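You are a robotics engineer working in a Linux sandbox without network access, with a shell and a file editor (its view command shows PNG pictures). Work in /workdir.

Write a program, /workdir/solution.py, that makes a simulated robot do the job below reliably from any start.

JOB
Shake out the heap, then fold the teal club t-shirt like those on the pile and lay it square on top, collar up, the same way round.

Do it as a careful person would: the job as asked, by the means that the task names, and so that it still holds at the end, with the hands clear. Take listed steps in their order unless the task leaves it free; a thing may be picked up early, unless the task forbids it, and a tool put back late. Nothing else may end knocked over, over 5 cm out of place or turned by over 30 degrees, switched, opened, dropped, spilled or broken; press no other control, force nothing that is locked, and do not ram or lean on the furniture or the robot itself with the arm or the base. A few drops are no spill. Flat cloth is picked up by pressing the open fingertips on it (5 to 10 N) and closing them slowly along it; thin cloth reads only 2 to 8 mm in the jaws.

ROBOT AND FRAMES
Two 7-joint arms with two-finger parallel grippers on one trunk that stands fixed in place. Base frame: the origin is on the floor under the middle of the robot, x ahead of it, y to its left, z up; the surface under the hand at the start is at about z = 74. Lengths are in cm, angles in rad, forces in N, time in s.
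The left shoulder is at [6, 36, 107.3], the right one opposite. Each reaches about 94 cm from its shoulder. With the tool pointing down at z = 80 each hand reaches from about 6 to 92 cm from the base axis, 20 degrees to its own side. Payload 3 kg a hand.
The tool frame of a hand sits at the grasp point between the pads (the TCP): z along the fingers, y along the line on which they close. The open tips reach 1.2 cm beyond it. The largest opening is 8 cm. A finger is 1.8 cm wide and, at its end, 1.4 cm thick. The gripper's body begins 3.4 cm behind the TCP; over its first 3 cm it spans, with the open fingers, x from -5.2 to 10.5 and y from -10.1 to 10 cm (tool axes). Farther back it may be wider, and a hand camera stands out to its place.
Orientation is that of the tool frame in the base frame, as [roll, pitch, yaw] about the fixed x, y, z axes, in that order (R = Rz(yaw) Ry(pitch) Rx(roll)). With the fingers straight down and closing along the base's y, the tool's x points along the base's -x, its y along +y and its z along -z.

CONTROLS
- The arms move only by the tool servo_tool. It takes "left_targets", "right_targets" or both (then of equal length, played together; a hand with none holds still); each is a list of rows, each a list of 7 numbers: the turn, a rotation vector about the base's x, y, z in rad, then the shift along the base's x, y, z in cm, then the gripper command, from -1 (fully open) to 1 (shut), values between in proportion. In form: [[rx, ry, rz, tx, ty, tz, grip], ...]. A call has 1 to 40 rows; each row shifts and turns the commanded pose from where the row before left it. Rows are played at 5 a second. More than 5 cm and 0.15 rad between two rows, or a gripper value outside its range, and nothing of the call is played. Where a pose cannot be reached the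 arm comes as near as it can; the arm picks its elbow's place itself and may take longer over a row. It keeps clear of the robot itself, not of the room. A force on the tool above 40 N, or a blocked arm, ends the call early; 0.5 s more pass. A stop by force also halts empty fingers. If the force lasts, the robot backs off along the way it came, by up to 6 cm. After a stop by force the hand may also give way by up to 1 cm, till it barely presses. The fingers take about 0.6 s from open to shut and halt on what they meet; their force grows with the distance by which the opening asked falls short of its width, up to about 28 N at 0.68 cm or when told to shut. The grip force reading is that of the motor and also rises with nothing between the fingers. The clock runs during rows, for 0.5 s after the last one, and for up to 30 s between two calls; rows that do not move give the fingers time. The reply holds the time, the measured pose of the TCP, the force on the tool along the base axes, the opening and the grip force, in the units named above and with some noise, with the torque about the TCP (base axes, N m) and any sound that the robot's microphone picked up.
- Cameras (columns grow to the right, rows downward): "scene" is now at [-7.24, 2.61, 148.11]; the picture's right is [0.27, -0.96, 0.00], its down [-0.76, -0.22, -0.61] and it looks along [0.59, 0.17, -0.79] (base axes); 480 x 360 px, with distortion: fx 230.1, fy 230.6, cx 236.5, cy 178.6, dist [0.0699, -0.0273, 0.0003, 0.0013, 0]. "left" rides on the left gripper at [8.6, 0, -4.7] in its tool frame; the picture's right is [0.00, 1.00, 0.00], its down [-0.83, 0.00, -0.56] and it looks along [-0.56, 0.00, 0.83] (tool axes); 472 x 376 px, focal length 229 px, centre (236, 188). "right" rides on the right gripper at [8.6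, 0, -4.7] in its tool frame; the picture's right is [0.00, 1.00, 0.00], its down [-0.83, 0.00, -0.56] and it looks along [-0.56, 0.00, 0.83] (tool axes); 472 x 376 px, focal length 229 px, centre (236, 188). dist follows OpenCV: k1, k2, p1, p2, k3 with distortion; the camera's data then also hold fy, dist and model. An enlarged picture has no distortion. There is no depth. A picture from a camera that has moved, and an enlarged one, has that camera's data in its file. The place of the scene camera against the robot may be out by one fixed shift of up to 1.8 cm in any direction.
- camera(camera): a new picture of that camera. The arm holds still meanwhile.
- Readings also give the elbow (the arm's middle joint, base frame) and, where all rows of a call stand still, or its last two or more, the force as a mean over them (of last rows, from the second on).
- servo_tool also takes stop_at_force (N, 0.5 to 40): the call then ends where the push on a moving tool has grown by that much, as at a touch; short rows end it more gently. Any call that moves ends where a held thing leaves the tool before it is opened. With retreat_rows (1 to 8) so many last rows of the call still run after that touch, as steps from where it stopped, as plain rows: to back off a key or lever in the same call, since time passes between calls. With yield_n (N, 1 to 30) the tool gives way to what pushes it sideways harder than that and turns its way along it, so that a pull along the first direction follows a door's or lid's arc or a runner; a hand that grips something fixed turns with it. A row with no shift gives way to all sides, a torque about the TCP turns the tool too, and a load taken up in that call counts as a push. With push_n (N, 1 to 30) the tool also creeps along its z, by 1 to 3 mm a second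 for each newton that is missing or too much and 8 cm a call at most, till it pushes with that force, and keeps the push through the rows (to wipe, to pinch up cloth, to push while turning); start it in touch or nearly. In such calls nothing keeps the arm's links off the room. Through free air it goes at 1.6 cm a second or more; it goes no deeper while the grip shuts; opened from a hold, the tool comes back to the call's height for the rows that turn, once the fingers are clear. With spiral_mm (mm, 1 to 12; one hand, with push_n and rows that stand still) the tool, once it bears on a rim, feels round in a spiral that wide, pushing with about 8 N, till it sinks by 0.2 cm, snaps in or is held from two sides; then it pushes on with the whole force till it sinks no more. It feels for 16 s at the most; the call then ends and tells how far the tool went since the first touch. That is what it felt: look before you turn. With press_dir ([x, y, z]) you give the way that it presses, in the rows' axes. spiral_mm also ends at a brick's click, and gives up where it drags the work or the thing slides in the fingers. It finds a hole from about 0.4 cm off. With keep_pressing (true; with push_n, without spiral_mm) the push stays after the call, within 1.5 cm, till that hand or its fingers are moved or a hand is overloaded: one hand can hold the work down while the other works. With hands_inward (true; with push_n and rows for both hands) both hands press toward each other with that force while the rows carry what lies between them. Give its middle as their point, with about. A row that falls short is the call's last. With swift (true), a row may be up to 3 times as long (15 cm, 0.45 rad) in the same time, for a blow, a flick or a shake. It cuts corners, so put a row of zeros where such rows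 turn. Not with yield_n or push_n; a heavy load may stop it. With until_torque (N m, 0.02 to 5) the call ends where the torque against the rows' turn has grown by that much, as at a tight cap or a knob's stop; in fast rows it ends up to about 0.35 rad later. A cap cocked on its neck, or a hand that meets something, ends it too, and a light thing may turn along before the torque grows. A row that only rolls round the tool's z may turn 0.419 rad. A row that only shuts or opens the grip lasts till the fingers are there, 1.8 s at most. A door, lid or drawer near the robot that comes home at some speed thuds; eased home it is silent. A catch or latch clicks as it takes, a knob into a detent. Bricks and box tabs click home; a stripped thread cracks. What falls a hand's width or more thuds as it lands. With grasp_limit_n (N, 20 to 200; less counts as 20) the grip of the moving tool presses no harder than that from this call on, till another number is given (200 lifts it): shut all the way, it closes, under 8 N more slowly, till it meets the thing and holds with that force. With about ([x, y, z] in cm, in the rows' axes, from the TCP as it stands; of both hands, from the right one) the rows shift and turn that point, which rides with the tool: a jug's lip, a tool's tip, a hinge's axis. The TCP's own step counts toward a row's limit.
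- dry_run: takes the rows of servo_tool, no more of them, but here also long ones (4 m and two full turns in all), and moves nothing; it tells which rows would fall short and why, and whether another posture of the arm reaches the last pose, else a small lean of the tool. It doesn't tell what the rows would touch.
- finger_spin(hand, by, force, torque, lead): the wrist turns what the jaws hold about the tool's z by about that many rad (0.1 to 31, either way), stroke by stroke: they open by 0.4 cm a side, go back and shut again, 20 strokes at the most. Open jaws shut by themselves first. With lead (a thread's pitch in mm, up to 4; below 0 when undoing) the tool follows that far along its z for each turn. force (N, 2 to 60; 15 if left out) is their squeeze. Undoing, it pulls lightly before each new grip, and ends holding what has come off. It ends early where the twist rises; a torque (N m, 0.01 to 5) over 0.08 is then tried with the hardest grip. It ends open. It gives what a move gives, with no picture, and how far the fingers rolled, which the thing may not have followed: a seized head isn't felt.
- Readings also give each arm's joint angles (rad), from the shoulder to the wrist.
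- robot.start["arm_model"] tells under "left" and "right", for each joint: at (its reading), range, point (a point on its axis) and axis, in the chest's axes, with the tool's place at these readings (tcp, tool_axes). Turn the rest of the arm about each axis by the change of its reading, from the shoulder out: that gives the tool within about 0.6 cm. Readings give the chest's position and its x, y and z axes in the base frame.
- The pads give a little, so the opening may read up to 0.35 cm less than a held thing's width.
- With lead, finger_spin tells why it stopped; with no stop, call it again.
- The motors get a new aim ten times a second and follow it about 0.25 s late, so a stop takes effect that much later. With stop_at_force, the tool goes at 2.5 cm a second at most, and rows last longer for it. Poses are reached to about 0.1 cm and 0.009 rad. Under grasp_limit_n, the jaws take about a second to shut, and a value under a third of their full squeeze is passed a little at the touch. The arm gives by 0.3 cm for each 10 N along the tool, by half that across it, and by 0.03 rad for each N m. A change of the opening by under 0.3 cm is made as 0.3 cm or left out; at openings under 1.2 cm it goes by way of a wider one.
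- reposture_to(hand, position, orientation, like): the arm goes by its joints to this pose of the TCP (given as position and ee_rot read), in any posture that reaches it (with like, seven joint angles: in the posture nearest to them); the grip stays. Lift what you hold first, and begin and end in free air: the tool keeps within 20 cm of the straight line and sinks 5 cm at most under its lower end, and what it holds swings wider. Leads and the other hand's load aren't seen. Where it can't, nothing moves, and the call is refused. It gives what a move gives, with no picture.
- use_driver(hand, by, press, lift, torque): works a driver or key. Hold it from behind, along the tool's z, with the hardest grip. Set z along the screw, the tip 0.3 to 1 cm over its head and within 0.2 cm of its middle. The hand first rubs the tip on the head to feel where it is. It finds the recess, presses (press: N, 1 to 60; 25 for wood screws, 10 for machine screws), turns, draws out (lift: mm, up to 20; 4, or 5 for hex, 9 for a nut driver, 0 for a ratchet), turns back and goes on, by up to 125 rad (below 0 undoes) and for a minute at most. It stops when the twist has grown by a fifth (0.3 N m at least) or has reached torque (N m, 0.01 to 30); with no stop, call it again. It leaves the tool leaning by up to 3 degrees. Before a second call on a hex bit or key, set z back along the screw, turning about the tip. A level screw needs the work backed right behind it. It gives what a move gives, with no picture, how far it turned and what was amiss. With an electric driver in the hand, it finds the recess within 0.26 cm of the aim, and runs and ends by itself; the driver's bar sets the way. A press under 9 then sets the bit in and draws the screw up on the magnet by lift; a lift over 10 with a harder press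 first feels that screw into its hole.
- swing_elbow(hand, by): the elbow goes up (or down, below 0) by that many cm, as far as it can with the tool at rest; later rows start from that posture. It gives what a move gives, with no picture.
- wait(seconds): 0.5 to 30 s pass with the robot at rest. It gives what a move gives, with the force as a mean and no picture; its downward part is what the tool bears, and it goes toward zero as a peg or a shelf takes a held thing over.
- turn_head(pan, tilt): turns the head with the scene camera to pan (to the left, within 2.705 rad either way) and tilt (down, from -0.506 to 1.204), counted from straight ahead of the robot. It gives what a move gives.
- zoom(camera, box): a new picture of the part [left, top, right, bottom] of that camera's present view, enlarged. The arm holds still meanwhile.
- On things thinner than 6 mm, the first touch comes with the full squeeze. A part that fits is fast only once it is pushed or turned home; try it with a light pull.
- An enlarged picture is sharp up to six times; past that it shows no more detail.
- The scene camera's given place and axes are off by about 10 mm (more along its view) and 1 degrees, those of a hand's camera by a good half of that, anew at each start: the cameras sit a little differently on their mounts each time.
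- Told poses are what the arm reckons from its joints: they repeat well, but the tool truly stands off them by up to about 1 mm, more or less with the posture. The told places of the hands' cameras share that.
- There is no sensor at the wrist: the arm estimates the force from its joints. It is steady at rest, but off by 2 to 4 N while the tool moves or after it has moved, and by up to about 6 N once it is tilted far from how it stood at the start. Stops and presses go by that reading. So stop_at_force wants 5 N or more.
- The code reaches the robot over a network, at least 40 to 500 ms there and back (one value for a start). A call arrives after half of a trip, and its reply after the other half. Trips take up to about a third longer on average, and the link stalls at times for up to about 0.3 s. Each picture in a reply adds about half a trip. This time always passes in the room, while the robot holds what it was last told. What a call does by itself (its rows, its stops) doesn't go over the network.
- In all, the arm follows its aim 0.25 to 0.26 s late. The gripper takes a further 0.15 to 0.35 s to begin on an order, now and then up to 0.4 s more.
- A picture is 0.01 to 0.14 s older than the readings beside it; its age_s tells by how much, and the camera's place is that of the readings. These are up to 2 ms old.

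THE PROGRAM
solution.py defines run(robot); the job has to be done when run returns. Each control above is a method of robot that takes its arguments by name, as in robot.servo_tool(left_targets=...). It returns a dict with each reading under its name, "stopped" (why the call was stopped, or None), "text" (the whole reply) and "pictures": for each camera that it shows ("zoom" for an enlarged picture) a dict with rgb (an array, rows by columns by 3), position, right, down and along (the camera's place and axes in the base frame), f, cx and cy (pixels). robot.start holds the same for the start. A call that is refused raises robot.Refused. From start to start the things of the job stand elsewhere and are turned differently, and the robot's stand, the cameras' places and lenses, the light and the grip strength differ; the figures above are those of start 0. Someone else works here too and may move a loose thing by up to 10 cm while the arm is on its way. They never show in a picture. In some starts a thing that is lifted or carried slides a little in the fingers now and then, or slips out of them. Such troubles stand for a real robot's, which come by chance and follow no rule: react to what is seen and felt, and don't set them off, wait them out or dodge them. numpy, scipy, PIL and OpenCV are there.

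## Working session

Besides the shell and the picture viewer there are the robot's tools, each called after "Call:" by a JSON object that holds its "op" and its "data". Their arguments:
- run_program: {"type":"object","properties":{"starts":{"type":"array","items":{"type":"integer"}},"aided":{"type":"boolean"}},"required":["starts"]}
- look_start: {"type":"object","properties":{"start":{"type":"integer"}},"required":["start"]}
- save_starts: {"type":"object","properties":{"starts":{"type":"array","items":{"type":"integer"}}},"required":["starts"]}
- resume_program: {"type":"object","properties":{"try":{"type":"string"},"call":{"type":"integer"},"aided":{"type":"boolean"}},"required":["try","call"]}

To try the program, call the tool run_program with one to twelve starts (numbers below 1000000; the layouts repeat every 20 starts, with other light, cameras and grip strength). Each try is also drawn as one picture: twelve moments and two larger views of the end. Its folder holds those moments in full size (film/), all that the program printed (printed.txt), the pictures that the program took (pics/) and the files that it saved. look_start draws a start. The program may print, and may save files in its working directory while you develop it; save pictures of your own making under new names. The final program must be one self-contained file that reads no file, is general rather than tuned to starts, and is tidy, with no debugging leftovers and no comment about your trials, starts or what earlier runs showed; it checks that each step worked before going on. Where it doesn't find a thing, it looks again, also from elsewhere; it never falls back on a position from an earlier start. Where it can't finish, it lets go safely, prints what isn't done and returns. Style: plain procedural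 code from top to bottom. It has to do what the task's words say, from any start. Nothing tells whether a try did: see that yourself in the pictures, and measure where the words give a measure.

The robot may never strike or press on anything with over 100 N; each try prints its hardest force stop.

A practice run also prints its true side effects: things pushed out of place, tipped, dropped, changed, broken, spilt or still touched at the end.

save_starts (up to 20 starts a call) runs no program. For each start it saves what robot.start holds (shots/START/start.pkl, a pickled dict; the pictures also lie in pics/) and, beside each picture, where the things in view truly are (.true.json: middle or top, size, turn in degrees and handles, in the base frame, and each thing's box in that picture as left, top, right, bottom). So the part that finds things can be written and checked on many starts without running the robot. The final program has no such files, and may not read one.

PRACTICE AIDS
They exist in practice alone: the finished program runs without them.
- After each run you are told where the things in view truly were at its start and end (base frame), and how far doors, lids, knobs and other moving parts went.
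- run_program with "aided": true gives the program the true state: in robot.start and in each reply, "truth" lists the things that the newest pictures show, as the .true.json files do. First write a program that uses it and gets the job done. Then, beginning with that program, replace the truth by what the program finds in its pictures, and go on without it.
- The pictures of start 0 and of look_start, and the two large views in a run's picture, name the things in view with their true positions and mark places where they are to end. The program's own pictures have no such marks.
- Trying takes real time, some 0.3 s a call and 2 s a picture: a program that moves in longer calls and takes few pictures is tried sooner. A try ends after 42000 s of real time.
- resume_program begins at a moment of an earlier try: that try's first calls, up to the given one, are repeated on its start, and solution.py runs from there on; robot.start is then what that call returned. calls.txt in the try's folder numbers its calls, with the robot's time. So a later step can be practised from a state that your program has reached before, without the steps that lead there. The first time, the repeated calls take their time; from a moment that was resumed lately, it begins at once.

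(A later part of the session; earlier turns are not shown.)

View /workdir/m0.png

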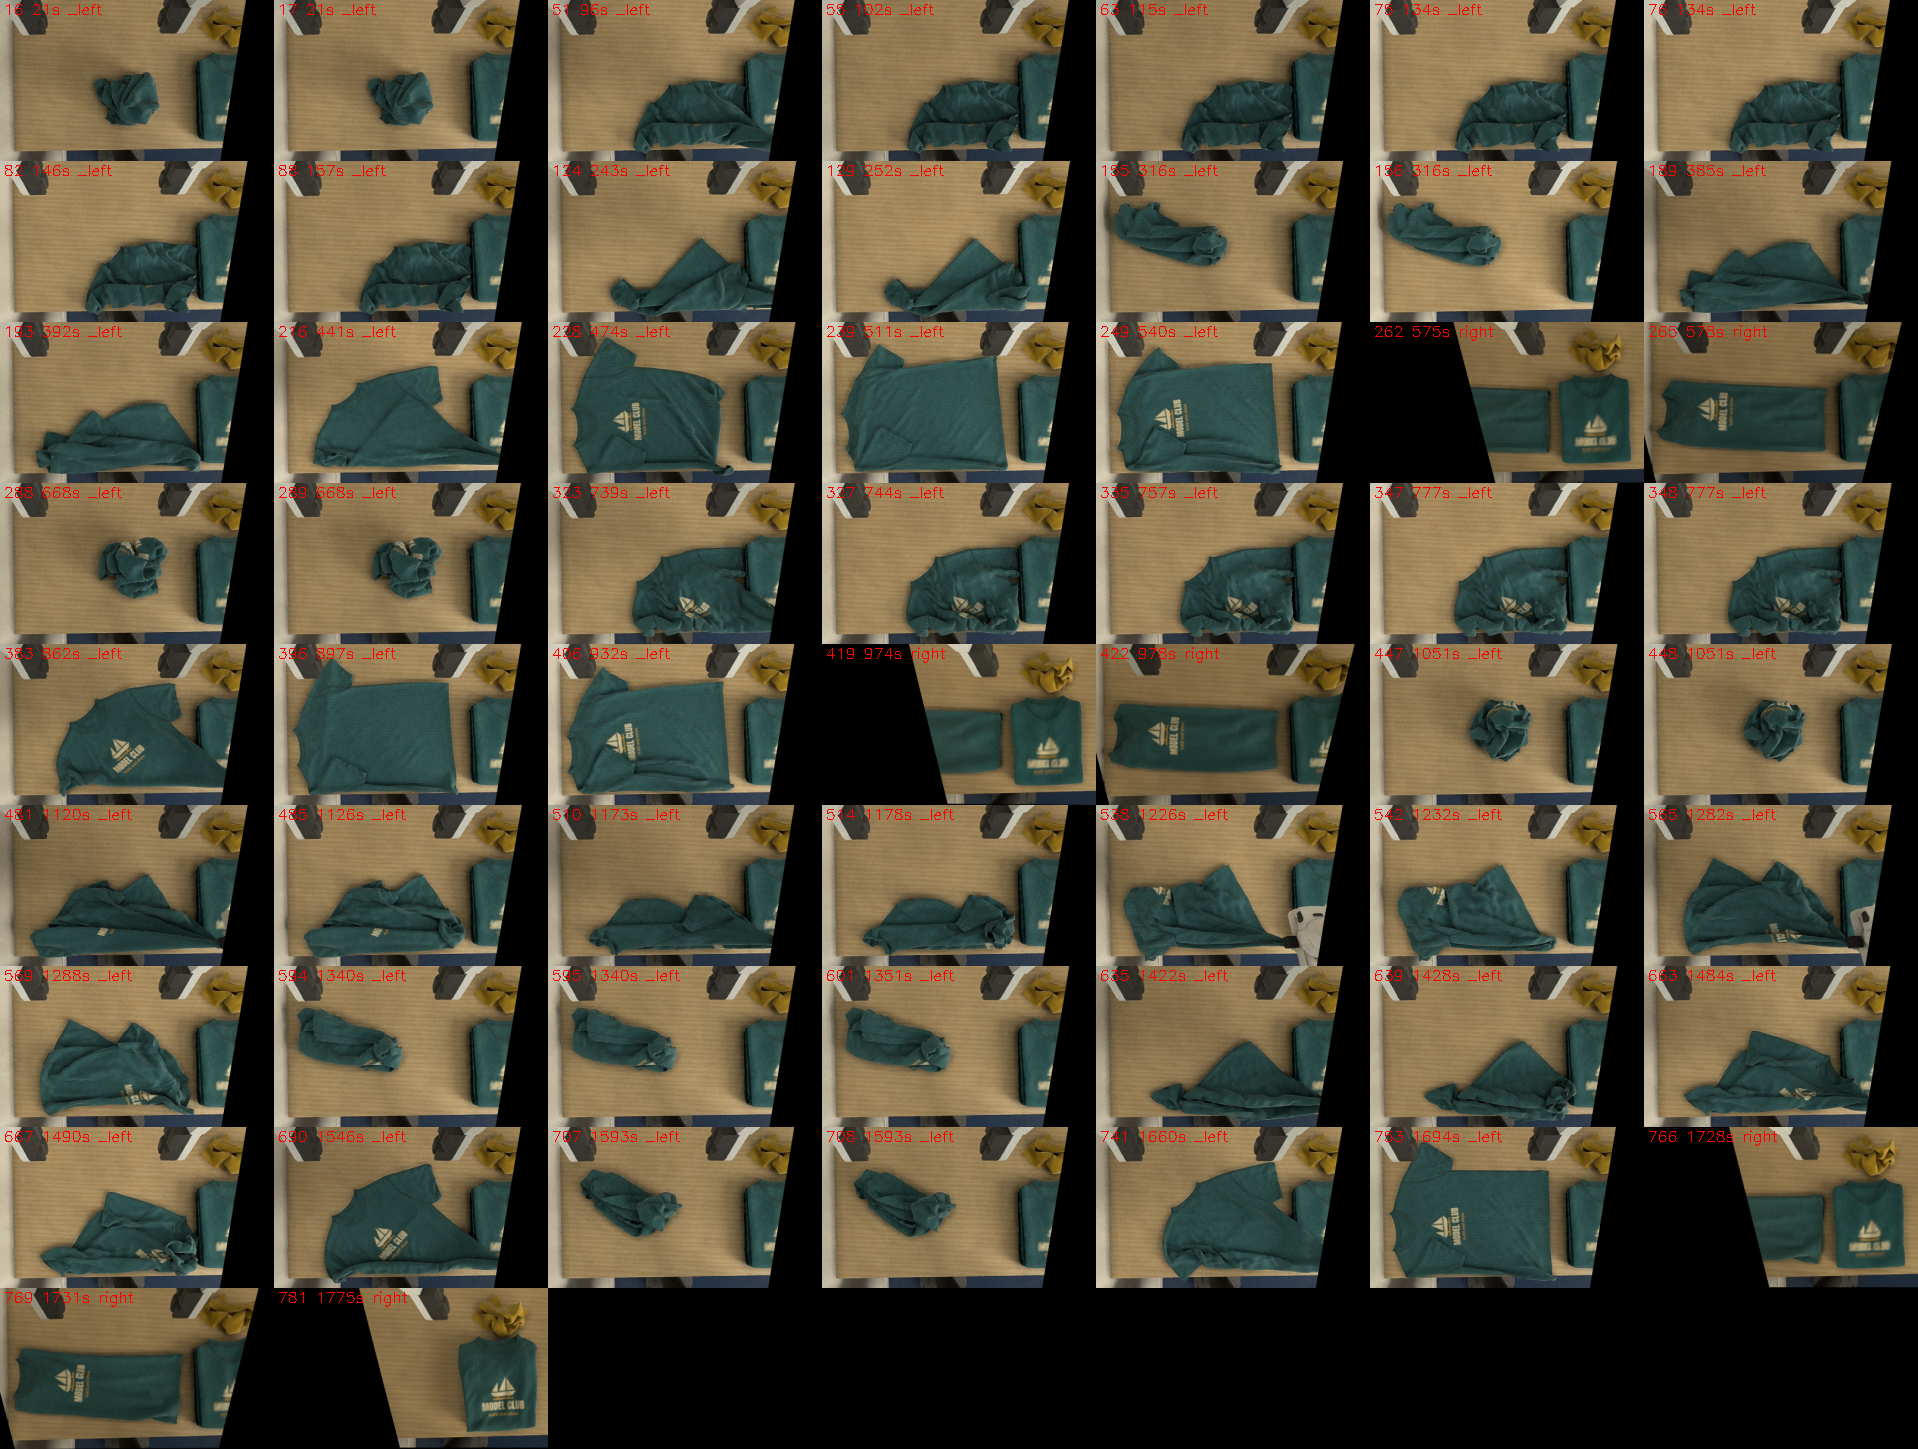

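```bash
cd /workdir && ls && wc -l solution.py dev/sol.py && diff <(grep -v '#D$' dev/sol.py) solution.py | head && diff dev/sol.py dev/sol_030.py | head
```

```text
dev
m0.png
m1.png
pics
runs
shots
solution.py
start0
  1106 solution.py
  1141 dev/sol.py
  2247 total
```

```bash
cd /workdir && sed -n 1,420p solution.py
```

```text
"""Shake out a heaped t-shirt, fold it like those on the pile and lay it on top.

The shirt is hung from its lowest points till the hands hold one side of it, and laid flat with
its print up. Both side folds are made in one to and fro movement. Then it is lifted by its half
line, which folds it in two, and laid on the pile.

Lengths are in cm and angles in degrees. A hand's way point is
(x, y, z, yaw, lean toward +x, lean toward +y) in the base frame.
"""
from contextlib import suppress

import cv2
import numpy as np
from scipy.ndimage import map_coordinates
from scipy.optimize import minimize
from scipy.spatial.transform import Rotation

TABLE_Z = 74.0
HANDS = ("left", "right")
OTHER = {"left": "right", "right": "left"}
SIDE = {"left": 1, "right": -1}
INWARD = {"left": -90, "right": 90}     # yaw at which a hand's camera looks at the other hand
OPEN, HALF_OPEN, AJAR, SHUT = -1.0, 0.0, 0.35, 1.0
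LOOKOUT = {"left": (50, 18, 120, 0, -25, 0, OPEN), "right": (48, -30, 118, 0, -20, 0, OPEN)}
POSTURE = {"left": [0.15, 0, 0.18, 1.69, 0.14, 1.86, 0.34],         # joint angles at the lookouts
           "right": [0.15, -0.2, 0, 1.97, 0.04, 1.72, 0.13]}
STANDBY = {"left": (55, 36, 108, -90, 0, 0), "right": (55, -28, 108, 90, 0, 0)}
ASIDE = (45, -50, 108, 45, 0, 0, OPEN)   # where the right hand makes room for the left
PUSH = 7                                # newtons with which the fingertips press on cloth
TWO_LAYERS, FOUR_LAYERS = 0.29, 0.55    # the least that the jaws read on a pinch of so many
ABREAST = 19.0                          # as near as the hands can work side by side
SHOULDER_Z = 107.3
REACH = (22.5, 70.5)                    # least and most from shoulder to wrist
ATTEMPTS, PATIENCE = 14, 1900           # no attempt is begun after so many, or so many seconds
NEAREST_X = 28.0                        # nearer than this the arms are too folded to work
GRIPPER = np.array([(x, y, z) for x in (-5.2, 10.5) for y in (-10, 10) for z in (-3.4, -7)])
OPEN_TIPS = np.array([(0, -5.4, 1.2), (0, 5.4, 1.2)])

# One side of the flat shirt's outline: (across from its middle, down from the top of the collar).
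OUTLINE = np.array([(-7.5, 0), (0, 2.2), (7.5, 0), (20.4, 7), (36, 18.4), (28, 30.5), (23, 28),
                    (22.8, 44), (22.5, 69.5), (4, 69.5)])
UPPER, LOWER = OUTLINE[:8], OUTLINE[7:]
SLEEVE_TIP, ARMPIT, HEM_CORNER = OUTLINE[[4, 6, 8]]
SLEEVE = np.array([(27, 11.8), *OUTLINE[4:7]])
LENGTH = HEM_CORNER[1]
SHOULDER_HOLD = np.array([19.5, 8.6])
STRIP_ROWS = (8, 17, 26, 35, 44, 53, 62)

SCALE = 4                               # pixels per cm in a plan view
PLAN = np.stack(np.meshgrid(110 - (np.arange(100 * SCALE) + 0.5) / SCALE,
                            70 - (np.arange(140 * SCALE) + 0.5) / SCALE, indexing="ij"), -1)

now = {}        # the latest readings
jaws = {}       # the latest grip command of each hand
table = {}      # its outline, the wall at its left, and the corner, yaw and axes of the work place
pile = {}       # centre, yaw, axes, size, height and looks of the top shirt of the pile
camera_shift = np.zeros(3)      # what is to be added to the told place of the right camera


class Lost(Exception):
    """A step did not work: the shirt has to be looked at anew."""


# ---------------------------------------------------------------- geometry

def heading(degrees):
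    return np.array([np.cos(np.radians(degrees)), np.sin(np.radians(degrees))])


def bearing(vector):
    return np.degrees(np.arctan2(vector[1], vector[0]))


def unit(vector):
    return vector / np.linalg.norm(vector)


def on_table(ahead, left):
    """Base x, y of a place given from the near left corner of the work place."""
    return table["corner"] + ahead * table["ahead"] + left * table["left"]


def table_coordinates(points):
    return (points - table["corner"]) @ np.array([table["ahead"], table["left"]]).T


def on_shirt(pose, points):
    """Base x, y of points of a flat shirt. At a pose of yaw 0 its collar is to the left."""
    return pose[:2] + np.asarray(points) @ np.array([heading(pose[2]), heading(pose[2] - 90)])


def shirt_coordinates(pose, points):
    return (points - pose[:2]) @ np.array([heading(pose[2]), heading(pose[2] - 90)]).T


def put_pile(centre, yaw):
    pile.update(centre=centre, yaw=yaw, ahead=heading(yaw), left=heading(yaw + 90))


def pile_coordinates(points):
    return (points - pile["centre"]) @ np.array([pile["ahead"], pile["left"]]).T


def beyond_pile(points):
    """How far outside the edges of the pile the points lie."""
    return (abs(pile_coordinates(points)) - [pile["length"] / 2, pile["width"] / 2]).max(-1)


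def pile_corners(margin):
    along, across = pile["length"] / 2 + margin, pile["width"] / 2 + margin
    return np.array([pile["centre"] + i * along * pile["ahead"] + j * across * pile["left"]
                     for i, j in ((1, 1), (1, -1), (-1, -1), (-1, 1))])


def free_width():
    """The width of the table between the wall at its left edge and the pile."""
    return -table_coordinates(pile_corners(0))[:, 1].max()


# ---------------------------------------------------------------- moving

def act(control, **arguments):
    reply = control(**arguments)
    now.update(reply)
    return reply


def position(hand):
    return np.array(now[hand + "_position"], float)


def holds(hand):
    return jaws[hand] == SHUT and 0.06 < now[hand + "_width"] < 2


def check_hold(hands):
    if not all(map(holds, hands)):
        raise Lost("the shirt slipped from a hand")


def orientation(yaw, lean_x, lean_y):
    lean = Rotation.from_rotvec([lean_y, -lean_x, 0], degrees=True)
    return lean * Rotation.from_euler("xyz", [180, 0, 180 + yaw], degrees=True)


def whereabouts(hand):
    """The way point at which the hand stands, with a yaw in the range that its wrist has."""
    turn = Rotation.from_euler("xyz", now[hand + "_ee_rot"])
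    tool = turn.apply([0, 0, 1])
    lean = np.degrees(np.arccos(np.clip(-tool[2], -1, 1))) * heading(bearing(tool))
    upright = Rotation.from_rotvec([-lean[1], lean[0], 0], degrees=True) * turn
    lowest = -180 - 45 * SIDE[hand]
    yaw = (bearing(upright.apply([-1, 0, 0])) - lowest) % 360 + lowest
    return np.array([*position(hand), yaw, *lean])


def raised(hand, by):
    return whereabouts(hand) + [0, 0, by, 0, 0, 0]


def outward(hand, point):
    """The level vector from the arm's shoulder to a point."""
    return np.array(point[:2]) - [6, 36 * SIDE[hand]]


def arm_length(hand, point):
    """How far from the shoulder the wrist is at a way point."""
    tool = orientation(*point[3:6]).apply([0, 0, 1])
    offset = np.array([*outward(hand, point), point[2] - SHOULDER_Z]) - 20.7 * tool
    return np.hypot(offset @ tool, np.linalg.norm(np.cross(offset, tool)) - 8.8)


def allowed(hand, point):
    """A way point brought within the arm's reach, and clear of the wall, the table and the pile."""
    point = np.array(point[:6], float)
    while arm_length(hand, point) > REACH[1]:
        point[:2] -= 0.3 * unit(outward(hand, point))
    while arm_length(hand, point) < REACH[0]:
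        point[0] += 0.3
    corners, tips = (point[:3] + orientation(*point[3:]).apply(part) for part in (GRIPPER, OPEN_TIPS))
    rise = max(TABLE_Z + 0.5 - corners[:, 2].min(), 0)
    if pile:
        parts = np.vstack([corners, tips])
        rise = (pile["z"] + 1 - parts[beyond_pile(parts[:, :2]) < 2, 2]).max(initial=rise)
    point[2] += rise
    if table:
        normal, distance = table["wall"]
        point[:2] -= max((corners[:, :2] @ normal).max() + 1 - distance, 0) * normal
    return point


def carrying(hand, x, y, z):
    """A way point with the tool leaning outward as far as height and reach call for."""
    out = outward(hand, (x, y))
    lean = np.clip((z - 110) * 1.2, 0, 70) + np.clip((np.linalg.norm(out) - 65) * 1.2, 0, 25)
    return (x, y, z, INWARD[hand], *(lean * unit(out)))


def play(robot, rows, **options):
    """Play the rows of one or both hands, up to where something stops them."""
    for first in range(0, len(next(iter(rows.values()))), 40):
        targets = {hand + "_targets": part[first:first + 40] for hand, part in rows.items()}
        stopped = act(robot.servo_tool, **targets, **options)["stopped"]
        if stopped and "blocked" in stopped:
            raise Lost("an arm was blocked")
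        if stopped:
            return


def move(robot, paths, step=9.0, **options):
    """Lead the hands together through their way points, at most `step` cm a row, and tell
    whether they arrived.

    A seventh number in a way point is a new grip command. A way point that is given
    twice makes a row at rest.
    """
    swift = step > 5
    last = {hand: whereabouts(hand) for hand in paths}
    rows = {hand: [] for hand in paths}
    for index in range(max(map(len, paths.values()))):
        points = {hand: path[min(index, len(path) - 1)] for hand, path in paths.items()}
        goals = {hand: allowed(hand, point) for hand, point in points.items()}
        changes = np.array([goals[hand] - last[hand] for hand in paths])
        shift = np.linalg.norm(changes[:, :3], axis=1).max()
        turn = (abs(changes[:, 3]) + np.linalg.norm(changes[:, 4:], axis=1)).max()
        count = int(np.ceil(max(1, shift / step, turn / (18 if swift else 8))))
        for hand, point in points.items():
            if len(point) > 6:
                jaws[hand] = point[6]
            track = np.linspace(last[hand], goals[hand], count + 1)
            for start, end in zip(track, track[1:]):
                turn = (orientation(*end[3:]) * orientation(*start[3:]).inv()).as_rotvec()
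                rows[hand].append([*turn.tolist(), *(end - start)[:3].tolist(), float(jaws[hand])])
        last = goals
    play(robot, rows, **options, **({"swift": True} if swift else {}))
    return all(np.linalg.norm(position(hand) - last[hand][:3]) < 1.5 for hand in paths)


def shake(robot, hands):
    strokes = [-14, 0, 14, 0] * 2
    play(robot, {hand: [[0, 0, 0, 0, 0, z, jaws[hand]] for z in strokes] for hand in hands},
         swift=True)
    check_hold(hands)


def set_grip(robot, hands, grip):
    jaws.update({hand: grip for hand in hands})
    play(robot, {hand: [[0, 0, 0, 0, 0, 0, grip]] for hand in hands})


def reposture(robot, hand):
    """Go to the lookout by the joints. This brings back an elbow that has drifted, which on the
    left would meet the wall."""
    place, turn = LOOKOUT[hand][:3], orientation(*LOOKOUT[hand][3:6])
    try:
        act(robot.reposture_to, hand=hand, position=list(place),
            orientation=turn.as_euler("xyz").tolist(), like=POSTURE[hand])
    except robot.Refused:
        move(robot, {hand: [LOOKOUT[hand]]})


def withdraw(robot, hands):
    """Let go, and take the hands up to where they can look at the table."""
    if any(jaws[hand] == SHUT for hand in hands):
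        set_grip(robot, hands, HALF_OPEN)
    paths = {}
    for hand in hands:
        x, y, z, yaw = whereabouts(hand)[:4]
        clear = (max(x, 45), np.clip(y, -45, 35), max(z + 8, 102), yaw, 0, 0, OPEN)
        paths[hand] = [raised(hand, 3), raised(hand, 8), clear] + [LOOKOUT[hand]] * (hand == "right")
    move(robot, paths)
    for hand in hands:
        if hand == "left" or abs(now[hand + "_joint angles"][0] - POSTURE[hand][0]) > 0.4:
            reposture(robot, hand)


def pinch(robot, places, opening=5, press=True, level=TABLE_Z):
    """Press the open fingertips on the cloth at (x, y, yaw, lean x, lean y) and close them.
    Without `press` they close as they come down, for a tip that lies between them."""
    grip, paths = 1 - opening / 4, {}
    for hand, (x, y, *angles) in places.items():
        x, y, z = [x, y, level] + orientation(*angles).apply([0, 0, -1.9 if press else -2.4])
        paths[hand] = [(x, y, z + above, *angles, grip) for above in (9, 9, 3, 0.7, 0)]
        if np.linalg.norm(allowed(hand, paths[hand][-1])[:2] - paths[hand][-1][:2]) > 2.5:
            return False
    if not move(robot, paths):
        return False
    if press:
        play(robot, {hand: [[0, 0, 0, 0, 0, 0, grip]] * 4 for hand in places}, push_n=PUSH)
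    closing = [grip] * 2 + np.linspace(grip, SHUT, 6).tolist()
    jaws.update({hand: SHUT for hand in places})
    play(robot, {hand: [[0, 0, 0, 0, 0, 0, g] for g in closing] for hand in places}, push_n=PUSH)
    if now["stopped"]:
        set_grip(robot, places, SHUT)
    return all(map(holds, places))


def pinch_layers(robot, places, opening, least):
    """Pinch till the jaws of both hands read at least so much; tell whether they do."""
    for attempt in range(3):
        if attempt:
            set_grip(robot, HANDS, 1 - opening / 4)
        if pinch(robot, places, opening) and min(now[hand + "_width"] for hand in HANDS) >= least:
            return True
    return False


def line(gap, span):
    """How the hands hold a line of the shirt that runs from the wall toward the pile:
    for each its place to the left, its yaw and its lean to the left."""
    left = (90, 0) if whereabouts("left")[3] > 0 else (-90, 25)
    return {"left": (-gap, table["yaw"] + left[0], left[1]),
            "right": (-gap - span, table["yaw"] + 90, -10)}


def station(hold, hand, ahead, height, lean):
    left, yaw, lean_left = hold[hand]
    return (*on_table(ahead, left), TABLE_Z + height, yaw, lean, lean_left)


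def carry(robot, hold, stations, step=8):
    """Carry the held line through stations of (ahead, height, lean), or pairs of such."""
    pairs = [np.broadcast_to(both, (2, 3)) for both in stations]
    paths = {hand: [station(hold, hand, *pair[index]) for pair in pairs]
             for index, hand in enumerate(HANDS)}
    arrived = move(robot, paths, step)
    check_hold(HANDS)
    if not arrived:
        raise Lost("the arms were held up")


# ---------------------------------------------------------------- seeing

def photo(robot, camera):
    return act(robot.camera, camera=camera)["pictures"][camera]


def project(picture, points):
    """The columns and the rows at which 3-D points show in a picture."""
    rays = points - np.asarray(picture["position"])
    depth = np.maximum(rays @ np.asarray(picture["along"]), 1e-3)
    u, v = rays @ np.asarray(picture["right"]) / depth, rays @ np.asarray(picture["down"]) / depth
    if picture.get("dist") is not None:
        square = np.minimum(u * u + v * v, 2.5)
        stretch = 1 + picture["dist"][0] * square + picture["dist"][1] * square ** 2
        u, v = u * stretch, v * stretch
    return picture["f"] * u + picture["cx"], picture.get("fy", picture["f"]) * v + picture["cy"]


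def sample(picture, points):
    """The picture's colours at an array of 3-D points, and which of them are in view."""
    u, v = np.float32(project(picture, points))
    rgb = np.asarray(picture["rgb"], np.float32)
    seen = (u > 0) & (u < rgb.shape[1] - 1) & (v > 0) & (v < rgb.shape[0] - 1)
    return cv2.remap(rgb, u, v, cv2.INTER_LINEAR), seen


def at_height(points, z):
    return np.concatenate([points, np.full_like(points[..., :1], z)], -1)


def plan_view(picture, z):
    """The picture redrawn as seen from straight above, true to scale at height z."""
    return sample(picture, at_height(PLAN, z))[0]


def to_pixels(points):
    return ((np.array([110, 70]) - points) * SCALE - 0.5)[..., ::-1]


def polygon_mask(points):
    corners = np.round(to_pixels(np.asarray(points)) * 8).astype(np.int32)
    return cv2.fillPoly(np.zeros(PLAN.shape[:2], np.uint8), [corners], 1, shift=3)


def morph(mask, operation, size):
    pixels = int(size * SCALE) | 1
    disc = cv2.getStructuringElement(cv2.MORPH_ELLIPSE, (pixels, pixels))
    return cv2.morphologyEx(mask.astype(np.uint8), operation, disc)


def teal(rgb):
    red, green, blue = cv2.GaussianBlur(rgb, (0, 0), 0.8).transpose(2, 0, 1)
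    return ((green - red) / (green + red + 10) > 0.07) & ((blue - green) / (green + blue + 10) < 0.08)


def blobs(mask):
    """The separate pieces of a mask with their holes filled, the largest first."""
    outlines = cv2.findContours(mask.astype(np.uint8), cv2.RETR_EXTERNAL, cv2.CHAIN_APPROX_NONE)[0]
    outlines = sorted(outlines, key=cv2.contourArea, reverse=True)
    return [cv2.drawContours(np.zeros(mask.shape, np.uint8), [outline], 0, 1, -1)
            for outline in outlines if cv2.contourArea(outline) > 20 * SCALE ** 2]


def area(mask):
    return np.count_nonzero(mask) / SCALE ** 2


def printed(rgb, mask):
    """The light print inside the outline of a shirt."""
    inside = morph(mask, cv2.MORPH_ERODE, 2) > 0
    return inside & ~teal(rgb) & (rgb[..., 0] > np.median(rgb[..., 0][mask > 0]) + 25)


def rectangle(mask):
    """The smallest rectangle round a mask: centre, two axes and its size along them."""
    centre, size, angle = cv2.minAreaRect(PLAN[mask > 0].astype(np.float32))
    return np.array(centre), np.array([heading(angle), heading(angle + 90)]), np.array(size)


def find_table(pictures):
    """Find the near and the left edge of the table top, which is warmer in colour than the room:
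    its yaw, and how far they are from the base."""
    ahead, left = np.arange(5, 95, 0.5), np.arange(-50, 80, 0.5)
    yaws, nears, sides = np.arange(-15, 15.1, 1.0), [], []
    for yaw in yaws:
        points = ahead[:, None, None] * heading(yaw) + left[None, :, None] * heading(yaw + 90)
        near = side = 0
        for picture in pictures:
            rgb, seen = sample(picture, at_height(points, TABLE_Z))
```

```bash
cd /workdir && sed -n 420,780p solution.py
```

```text
            rgb, seen = sample(picture, at_height(points, TABLE_Z))
            warm = (rgb[..., 0] - rgb[..., 2]) / (rgb[..., 0] + rgb[..., 2] + 30)
            warm[~seen | teal(rgb)] = np.nan
            near = near + np.nansum(np.clip(warm[3:] - warm[:-3], -0.1, 0.15)[:70], 1)
            side = side + np.nansum(np.clip(warm[:, :-3] - warm[:, 3:], -0.05, 0.1), 0)
        nears.append(np.convolve(near, [1, 2, 1], "same"))
        sides.append(np.convolve(side * (left[:-3] > 30), [1, 2, 1], "same"))
    best = np.argmax(np.max(nears, 1) + 3 * np.max(sides, 1))
    return yaws[best], ahead[nears[best].argmax()] + 0.75, left[sides[best].argmax()] + 0.75


def lay_out(table_yaw, near, side):
    """Lay out the work place as near to the robot as the table and the arms allow."""
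    forward, normal = heading(table_yaw), heading(table_yaw + 90)
    outline = [(near + a) * forward + (side + b) * normal
               for a, b in ((0, 1), (78, 1), (78, -118), (0, -118))]
    ends = [np.maximum((near + 3) * forward + (side - b) * normal, [NEAREST_X, -np.inf])
            for b in (0, 72)]
    yaw = bearing(ends[0] - ends[1]) - 90
    to_wall = side - (ends[0] + 18 * heading(yaw)) @ normal
    table.update(mask=polygon_mask(outline), wall=(normal, side), yaw=yaw, ahead=heading(yaw),
                 left=heading(yaw + 90), corner=ends[0] + to_wall * heading(yaw + 90))


def pile_patch(picture, yaw, z, margin):
    """The red of a rectangle round the pile's centre, in which the print stands out."""
    ahead, left = (np.arange(-half * SCALE, half * SCALE) / SCALE
                   for half in np.round([pile["length"] / 2, pile["width"] / 2]) + margin)
    points = ahead[:, None, None] * heading(yaw) + left[None, :, None] * heading(yaw + 90)
    return sample(picture, at_height(pile["centre"] + points, z))[0][..., 0].copy()


def find_pile(picture, z):
    """Find the top shirt of the pile: a teal rectangle with the print toward its folded end."""
    rgb = plan_view(picture, z)
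    solid = sum(blobs(teal(rgb)), np.zeros(PLAN.shape[:2], np.uint8))
    for core in blobs(morph(solid, cv2.MORPH_OPEN, 12)):
        mask = morph(solid & morph(core, cv2.MORPH_DILATE, 6), cv2.MORPH_OPEN, 1)
        centre, axes, size = rectangle(mask)
        motif = printed(rgb, mask)
        if area(mask) > max(500, 0.85 * size.prod()) and area(motif) > 30:
            ahead = axes[size.argmax()]
            put_pile(centre, bearing(ahead * np.sign((centre - PLAN[motif].mean(0)) @ ahead)))
            pile.update(z=z, length=size.max(), width=size.min(),
                        below_print=size.max() / 2 + pile_coordinates(PLAN[motif].mean(0))[0])
            pile.update(looks=pile_patch(picture, pile["yaw"], z, -2))
            return True
    return False


def find_top_shirt(picture, z):
    """The centre and the yaw of the folded shirt that lies on top of the pile, by its print."""
    fits = []
    for yaw in pile["yaw"] + np.arange(-30, 31):
        scores = cv2.matchTemplate(pile_patch(picture, yaw, z, 10), pile["looks"], cv2.TM_CCOEFF_NORMED)
        ahead, left = np.array(np.unravel_index(scores.argmax(), scores.shape)) / SCALE - 12
        centre = pile["centre"] + ahead * heading(yaw) + left * heading(yaw + 90)
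        fits.append((scores.max(), centre, yaw))
    score, centre, yaw = max(fits, key=lambda fit: fit[0])
    if score < 0.5:
        raise Lost("no print shows on the pile")
    return centre, yaw


def find_collar(picture, z):
    """How far to the right of the pile's middle the collar on top lies, by the dark arc of its seam."""
    pose = np.array([*(pile["centre"] + pile["length"] / 2 * pile["ahead"]), pile["yaw"] - 90])
    spokes = heading(np.arange(20, 161, 2.5)).T
    arcs = np.array([(across, down, radius) for across in np.arange(-7, 7, 0.125)
                     for down in np.arange(-2, 5, 0.125) for radius in (7.5, 8, 8.5, 9)])
    seams = arcs[:, None, :2] + np.c_[arcs[:, 2], np.full(len(arcs), 8)][:, None] * spokes
    inner, seam, outer = (
        np.log(sample(picture, at_height(on_shirt(pose, seams + off * spokes), z))[0].sum(-1) + 10)
        for off in (-0.4, 0, 0.4))
    darkness = np.clip(np.minimum(inner, outer) - seam, -0.05, 0.05).mean(1)
    return arcs[darkness.argmax(), 0]


def pile_height(first, second):
    """The height at which two pictures of the pile from different places agree."""
    points = PLAN[polygon_mask(pile_corners(-2)) > 0][None, ::3]
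    heights = np.arange(TABLE_Z, TABLE_Z + 16, 0.2)
    agreement = [np.corrcoef([sample(picture, at_height(points, z))[0][0, :, 0]
                              for picture in (first, second)])[0, 1] for z in heights]
    return heights[np.argmax(agreement)]


def find_shirt(picture, z=TABLE_Z + 0.5):
    """The outline of the shirt where it lies on the table beside the pile."""
    rgb, eye, corners = plan_view(picture, z), np.asarray(picture["position"]), pile_corners(1.5)
    shadow = [eye[:2] + (corners - eye[:2]) * (eye[2] - z) / (eye[2] - level)
              for level in (TABLE_Z, pile["z"])]
    hidden = polygon_mask(cv2.convexHull(np.vstack(shadow).astype(np.float32))[:, 0])
    beside = (table["mask"] > 0) & (hidden == 0) & (pile_coordinates(PLAN)[..., 1] > 0)
    mask = morph(teal(rgb) & beside, cv2.MORPH_OPEN, 0.7)
    pieces = blobs(morph(mask, cv2.MORPH_CLOSE, 1))
    if not pieces:
        raise Lost("the shirt is not in sight")
    return pieces[0]


def hanging_length(picture, top):
    """How far the shirt hangs down from this place."""
    drop, across = np.arange(0, top[2] - TABLE_Z, 1 / SCALE), np.arange(18, -18, -1 / SCALE)
    points = top - drop[:, None, None] * [0, 0, 1] + across[None, :, None] * [0, 1, 0]
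    pieces = blobs(morph(teal(sample(picture, points)[0]), cv2.MORPH_CLOSE, 1.5))
    if not pieces:
        raise Lost("nothing hangs from the hand")
    rows = min((np.nonzero(piece)[0] for piece in pieces[:2]), key=np.mean)
    return rows.max() / SCALE


def depth_map(mask):
    """For each pixel, how far inside the outline it lies; below 0 outside."""
    inside, outside = (cv2.distanceTransform(part, cv2.DIST_L2, 5) for part in (mask, 1 - mask))
    return (inside - outside + 0.5 - mask) / SCALE


def probes(corners):
    """Points on and just inside a part of the shirt's outline, and how far inside they are."""
    points, depths = [], []
    for start, end in zip(corners, corners[1:]):
        along = unit(end - start)
        for distance in np.arange(1.5, np.linalg.norm(end - start) - 1, 2):
            for depth in (0, 1.2):
                points.append(start + distance * along + depth * np.array([-along[1], along[0]]))
                depths.append(depth)
    return np.array(points), np.array(depths)


def look_up(depth, places):
    columns, rows = np.moveaxis(to_pixels(places), -1, 0)
    return map_coordinates(depth, [rows, columns], order=1, mode="nearest")


def mismatch(depth, places, wanted):
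    return np.minimum(abs(look_up(depth, places) - wanted), 3).mean(-1)


def refine(depth, corners, pose):
    """The pose near this one that best fits a part of the outline, and its mean error."""
    points, wanted = probes(corners)
    fit = minimize(lambda trial: mismatch(depth, on_shirt(trial, points), wanted), pose,
                   method="Nelder-Mead", options={"initial_simplex": pose + 2 * np.eye(4, 3),
                                                  "xatol": 0.05, "fatol": 0.005})
    return fit.x, fit.fun


def match(depth, corners, yaws, clearance=0):
    """Search the table for a part of the shirt's outline, at least so far from the pile."""
    points, wanted = probes(corners)
    places = PLAN[::6, ::6][depth[::6, ::6] > -3]
    barred = 3 * (beyond_pile(places) < clearance)
    fits = []
    for yaw in yaws:
        turned = on_shirt(np.array([0, 0, yaw]), points)
        origins = places - turned.mean(0)
        errors = mismatch(depth, origins[:, None] + turned, wanted) + barred
        fits.append((errors.min(), *origins[errors.argmin()], yaw))
    return min((refine(depth, corners, np.array(fit[1:])) for fit in sorted(fits)[:4]),
               key=lambda fit: fit[1])


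def find_hem(depth, pose):
    """The pose of the flat shirt's lower part, which may have swung toward the robot about the
    armpit, and its error."""
    swung = [np.array([0, 0, pose[2] - angle]) for angle in (0, 25)]
    starts = [turn + [*(on_shirt(pose, ARMPIT) - on_shirt(turn, ARMPIT)), 0] for turn in swung]
    return min((refine(depth, LOWER, start) for start in starts), key=lambda fit: fit[1])


def corner_of(mask, direction):
    """The point of an outline that sticks out most in a direction, and the way inward from it."""
    disc = cv2.getStructuringElement(cv2.MORPH_ELLIPSE, (14 * SCALE + 1,) * 2).astype(np.float32)
    bluntness = cv2.filter2D(mask.astype(np.float32), -1, disc / disc.sum())
    points = PLAN[mask > 0]
    tip = points[np.argmax(points @ direction - 35 * bluntness[mask > 0])]
    return tip, unit(points[np.linalg.norm(points - tip, axis=1) < 6].mean(0) - tip)


def find_sleeve(mask):
    """The tip of what looks most like a sleeve on the far side, and the way inward from it.
    Beside the pile, where it is hard to pinch, it has to look clearly more like one."""
    depth, fits = depth_map(mask), []
    for side, yaws in ((1, range(-70, 61, 8)), (-1, range(130, 261, 8))):
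        for clearance in (0, 11):
            pose, error = match(depth, (SLEEVE * [side, 1])[::side], yaws, clearance)
            tip, inside = on_shirt(pose, np.array([SLEEVE_TIP, SLEEVE_TIP + [-6, 1]]) * [side, 1])
            fits.append((error + 0.2 * (beyond_pile(tip) < 7), tip, unit(inside - tip)))
    return min(fits, key=lambda fit: fit[0])[1:]


def hem_lies_far(picture):
    """Whether the laid down shirt ends in a straight edge as wide as its hem."""
    ahead = table_coordinates(PLAN[find_shirt(picture) > 0])[:, 0]
    return ahead.max() > 33 and area(ahead > ahead.max() - 12) > 12 * 33


def find_strip(picture):
    """Measure the shirt with its sides folded in: its pose, its length, its near and far edge
    at STRIP_ROWS, and the place of its print."""
    z = TABLE_Z + 1.2
    rgb, mask = plan_view(picture, z), find_shirt(picture, z)
    centre, axes, size = rectangle(mask)
    up = axes[size.argmax()] * np.sign(axes[size.argmax()][1])
    pose = np.array([*(centre + up * size.max() / 2), bearing(up) - 90])
    across, down = np.moveaxis(shirt_coordinates(pose, PLAN), -1, 0)
    cuts = [across[(mask > 0) & (abs(down - row) < 2)] for row in STRIP_ROWS]
    motif = printed(rgb, mask)
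    if min(map(len, cuts)) == 0 or area(motif) < 30:
        raise Lost("the sides did not fold")
    edges = np.array([(cut.min(), cut.max()) for cut in cuts])
    return pose, size.max(), edges, (across[motif].mean(), down[motif].mean())


# ---------------------------------------------------------------- shaking out

def look_down(robot, place, z, yaw=0):
    """A picture from the right hand, above a place at height z."""
    move(robot, {"right": [(*(place + 2 * heading(yaw)), z + 37, yaw, *(-20 * heading(yaw)), OPEN)]})
    picture = photo(robot, "right")
    return {**picture, "position": picture["position"] + camera_shift}


def close_up(robot, picture, point):
    """An enlarged picture of what lies round a point of the right hand's present picture."""
    size = np.array(np.shape(picture["rgb"])[1::-1])
    middle = np.clip(project(picture, point), size / 5, size * 4 / 5)
    box = np.ravel([middle - size / 5, middle + size / 5]).astype(int).tolist()
    enlarged = act(robot.zoom, camera="right", box=box)["pictures"]["zoom"]
    return {**enlarged, "position": picture["position"]}


def feel_pile(robot):
    """Touch the top of the pile lightly and note its height; tell whether it was met."""
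    above = (*pile["centre"], pile["z"] + 3.8, pile["yaw"], 0, 0)
    move(robot, {"right": [np.add(above, [0, 0, 4, 0, 0, 0]), above, above]}, step=5)
    play(robot, {"right": [[0, 0, 0, 0, 0, -0.12, OPEN]] * 40}, stop_at_force=6)
    met, top = bool(now["stopped"]), position("right")[2] - OPEN_TIPS[0, 2]
    move(robot, {"right": [raised("right", 25)]})
    if met:
        camera_shift[2] = top - pile["z"]
        pile["z"] = top
    return met


def measure_pile(robot, place):
    """Look for the pile from above a place, and measure it; tell whether that worked."""
    z, camera_shift[:] = TABLE_Z + 4, 0
    if not find_pile(look_down(robot, place, z + 3), z):
        return False
    aside, turned, above = (look_down(robot, pile["centre"] + [0, offset], z, yaw)
                            for offset, yaw in ((18, 0), (0, 180), (0, 0)))
    z = pile_height(aside, above)
    if not find_pile(above, z):
        return False
    # With the hand turned round, the camera errs the opposite way.
    shift = (find_top_shirt(turned, z)[0] - pile["centre"]) / 2
    if np.linalg.norm(shift) > 2.2:
        return False
    camera_shift[:2] = shift
    put_pile(pile["centre"] + shift, pile["yaw"])
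    return feel_pile(robot)


def survey(robot):
    """Measure the table and the pile with the hand cameras."""
    move(robot, {hand: [LOOKOUT[hand]] for hand in HANDS})
    lay_out(*find_table([photo(robot, hand) for hand in HANDS]))
    places = [(46, -32), (50, -50), (50, -12), (66, -32)] * 2
    if not any(measure_pile(robot, place) for place in places):
        raise Lost("the pile was not found")
    act(robot.turn_head, pan=0.1, tilt=0.5)


def overview(robot):
    if np.linalg.norm(position("left") - LOOKOUT["left"][:3]) > 1:
        move(robot, {"left": [LOOKOUT["left"]]})
    return photo(robot, "left")


def grab_middle(robot, heights):
    """Close the jaws on the middle of the shirt at these heights in turn, till they hold it;
    tell with which hand."""
    for height in heights:
        mask = find_shirt(overview(robot), TABLE_Z + 0.8 * height)
        x, y = PLAN.reshape(-1, 2)[(depth_map(mask) - 0.1 * abs(PLAN[..., 1] - 5)).argmax()]
        hand = "right" if y < 19 and np.linalg.norm(outward("right", (x, y))) < 72 else "left"
        yaw = -60 * SIDE[hand]
        move(robot, {OTHER[hand]: [STANDBY[OTHER[hand]]],
                     hand: [(x, y - 15 * (hand == "right"), 105, yaw, 0, 0, OPEN)]})
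        if height:
            down = (x, y, TABLE_Z + height, yaw, 0, 0)
            move(robot, {hand: [(x, y, 96, yaw, 0, 0), down, down] + [(*down, SHUT)] * 5})
        else:
            pinch(robot, {hand: (x, y, yaw, 0, 0)}, opening=7)
        if holds(hand):
            return hand
        withdraw(robot, [hand])
    raise Lost("the shirt could not be gripped")


def grab_from_pile(robot):
    """Take the shirt off the pile with the right hand."""
    x, y = pile["centre"] + [6, 4]
    move(robot, {"left": [STANDBY["left"]]})
    if not pinch(robot, {"right": (x, y, 60, 0, 0)}, level=pile["z"] + 1):
        raise Lost("the shirt was found neither on the table nor on the pile")
    move(robot, {"right": [raised("right", 6), carrying("right", x, y + 6, pile["z"] + 35)]}, step=5)


def pick_up(robot):
    """Take the shirt from wherever it lies by one of its ends; tell which hand holds that."""
    try:
        spread = area(find_shirt(overview(robot)))
    except Lost:
        spread = 0
    if spread > 100:
        hand = grab_middle(robot, (7, 4, 0, 0, 0) if spread < 1100 else (0, 0, 0))
    else:
        hand = "right"
        grab_from_pile(robot)
    take_lowest(robot, hand)
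    return OTHER[hand]


def hang(robot, hand):
    """Let the shirt hang from this hand alone, shake it, and tell how long it hangs."""
    other = OTHER[hand]
    top = carrying(hand, *((55, 3) if hand == "left" else (47, 15)), 161)
    halfway = carrying(hand, 55, 10 * SIDE[hand], 112)
    if jaws[other] == SHUT:
        beside = carrying(other, 55, 20 * SIDE[other], 114)
        move(robot, {hand: [halfway], other: [beside] + [(*beside, OPEN)] * 3}, step=8)
        move(robot, {hand: [top], other: [STANDBY[other]]}, step=8)
    else:
        move(robot, {hand: [halfway, top], other: [STANDBY[other]]}, step=8)
    shake(robot, [hand])
    swinging = [hanging_length(photo(robot, "scene"), position(hand)) for _ in range(4)]
    return np.clip(np.mean(swinging), 38, 77)


def trail(robot, hand, length):
    """Draw the hanging shirt's lowest part over the table, so that its tip lies straight."""
    z, other = TABLE_Z + length, OTHER[hand]
    start, end = ((52, -10), (56, 33)) if hand == "left" else ((47, 18), (49, -26))
    closer = (52, 19 * SIDE[other] + 4, 106, INWARD[other], 0, 0, OPEN)
    move(robot, {hand: [carrying(hand, *start, min(z + 10, 157)), carrying(hand, *end, z - 22)],
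                 other: [STANDBY[other], closer]}, step=7)
    check_hold([hand])


def take_tip(robot, hand):
    """Pinch the end of the shirt that points to this hand's side."""
    for inset in (2.0, 3.5):
        mask = find_shirt(photo(robot, hand))
        tip, inward = corner_of(mask, np.array([0, SIDE[hand]]))
        yaw = INWARD[hand] + np.clip(bearing(inward) - INWARD[hand], -40, 40)
        x, y = tip + inset * inward
        if pinch(robot, {hand: (x, y, yaw, 0, 0)}, opening=6, press=False):
            return
```

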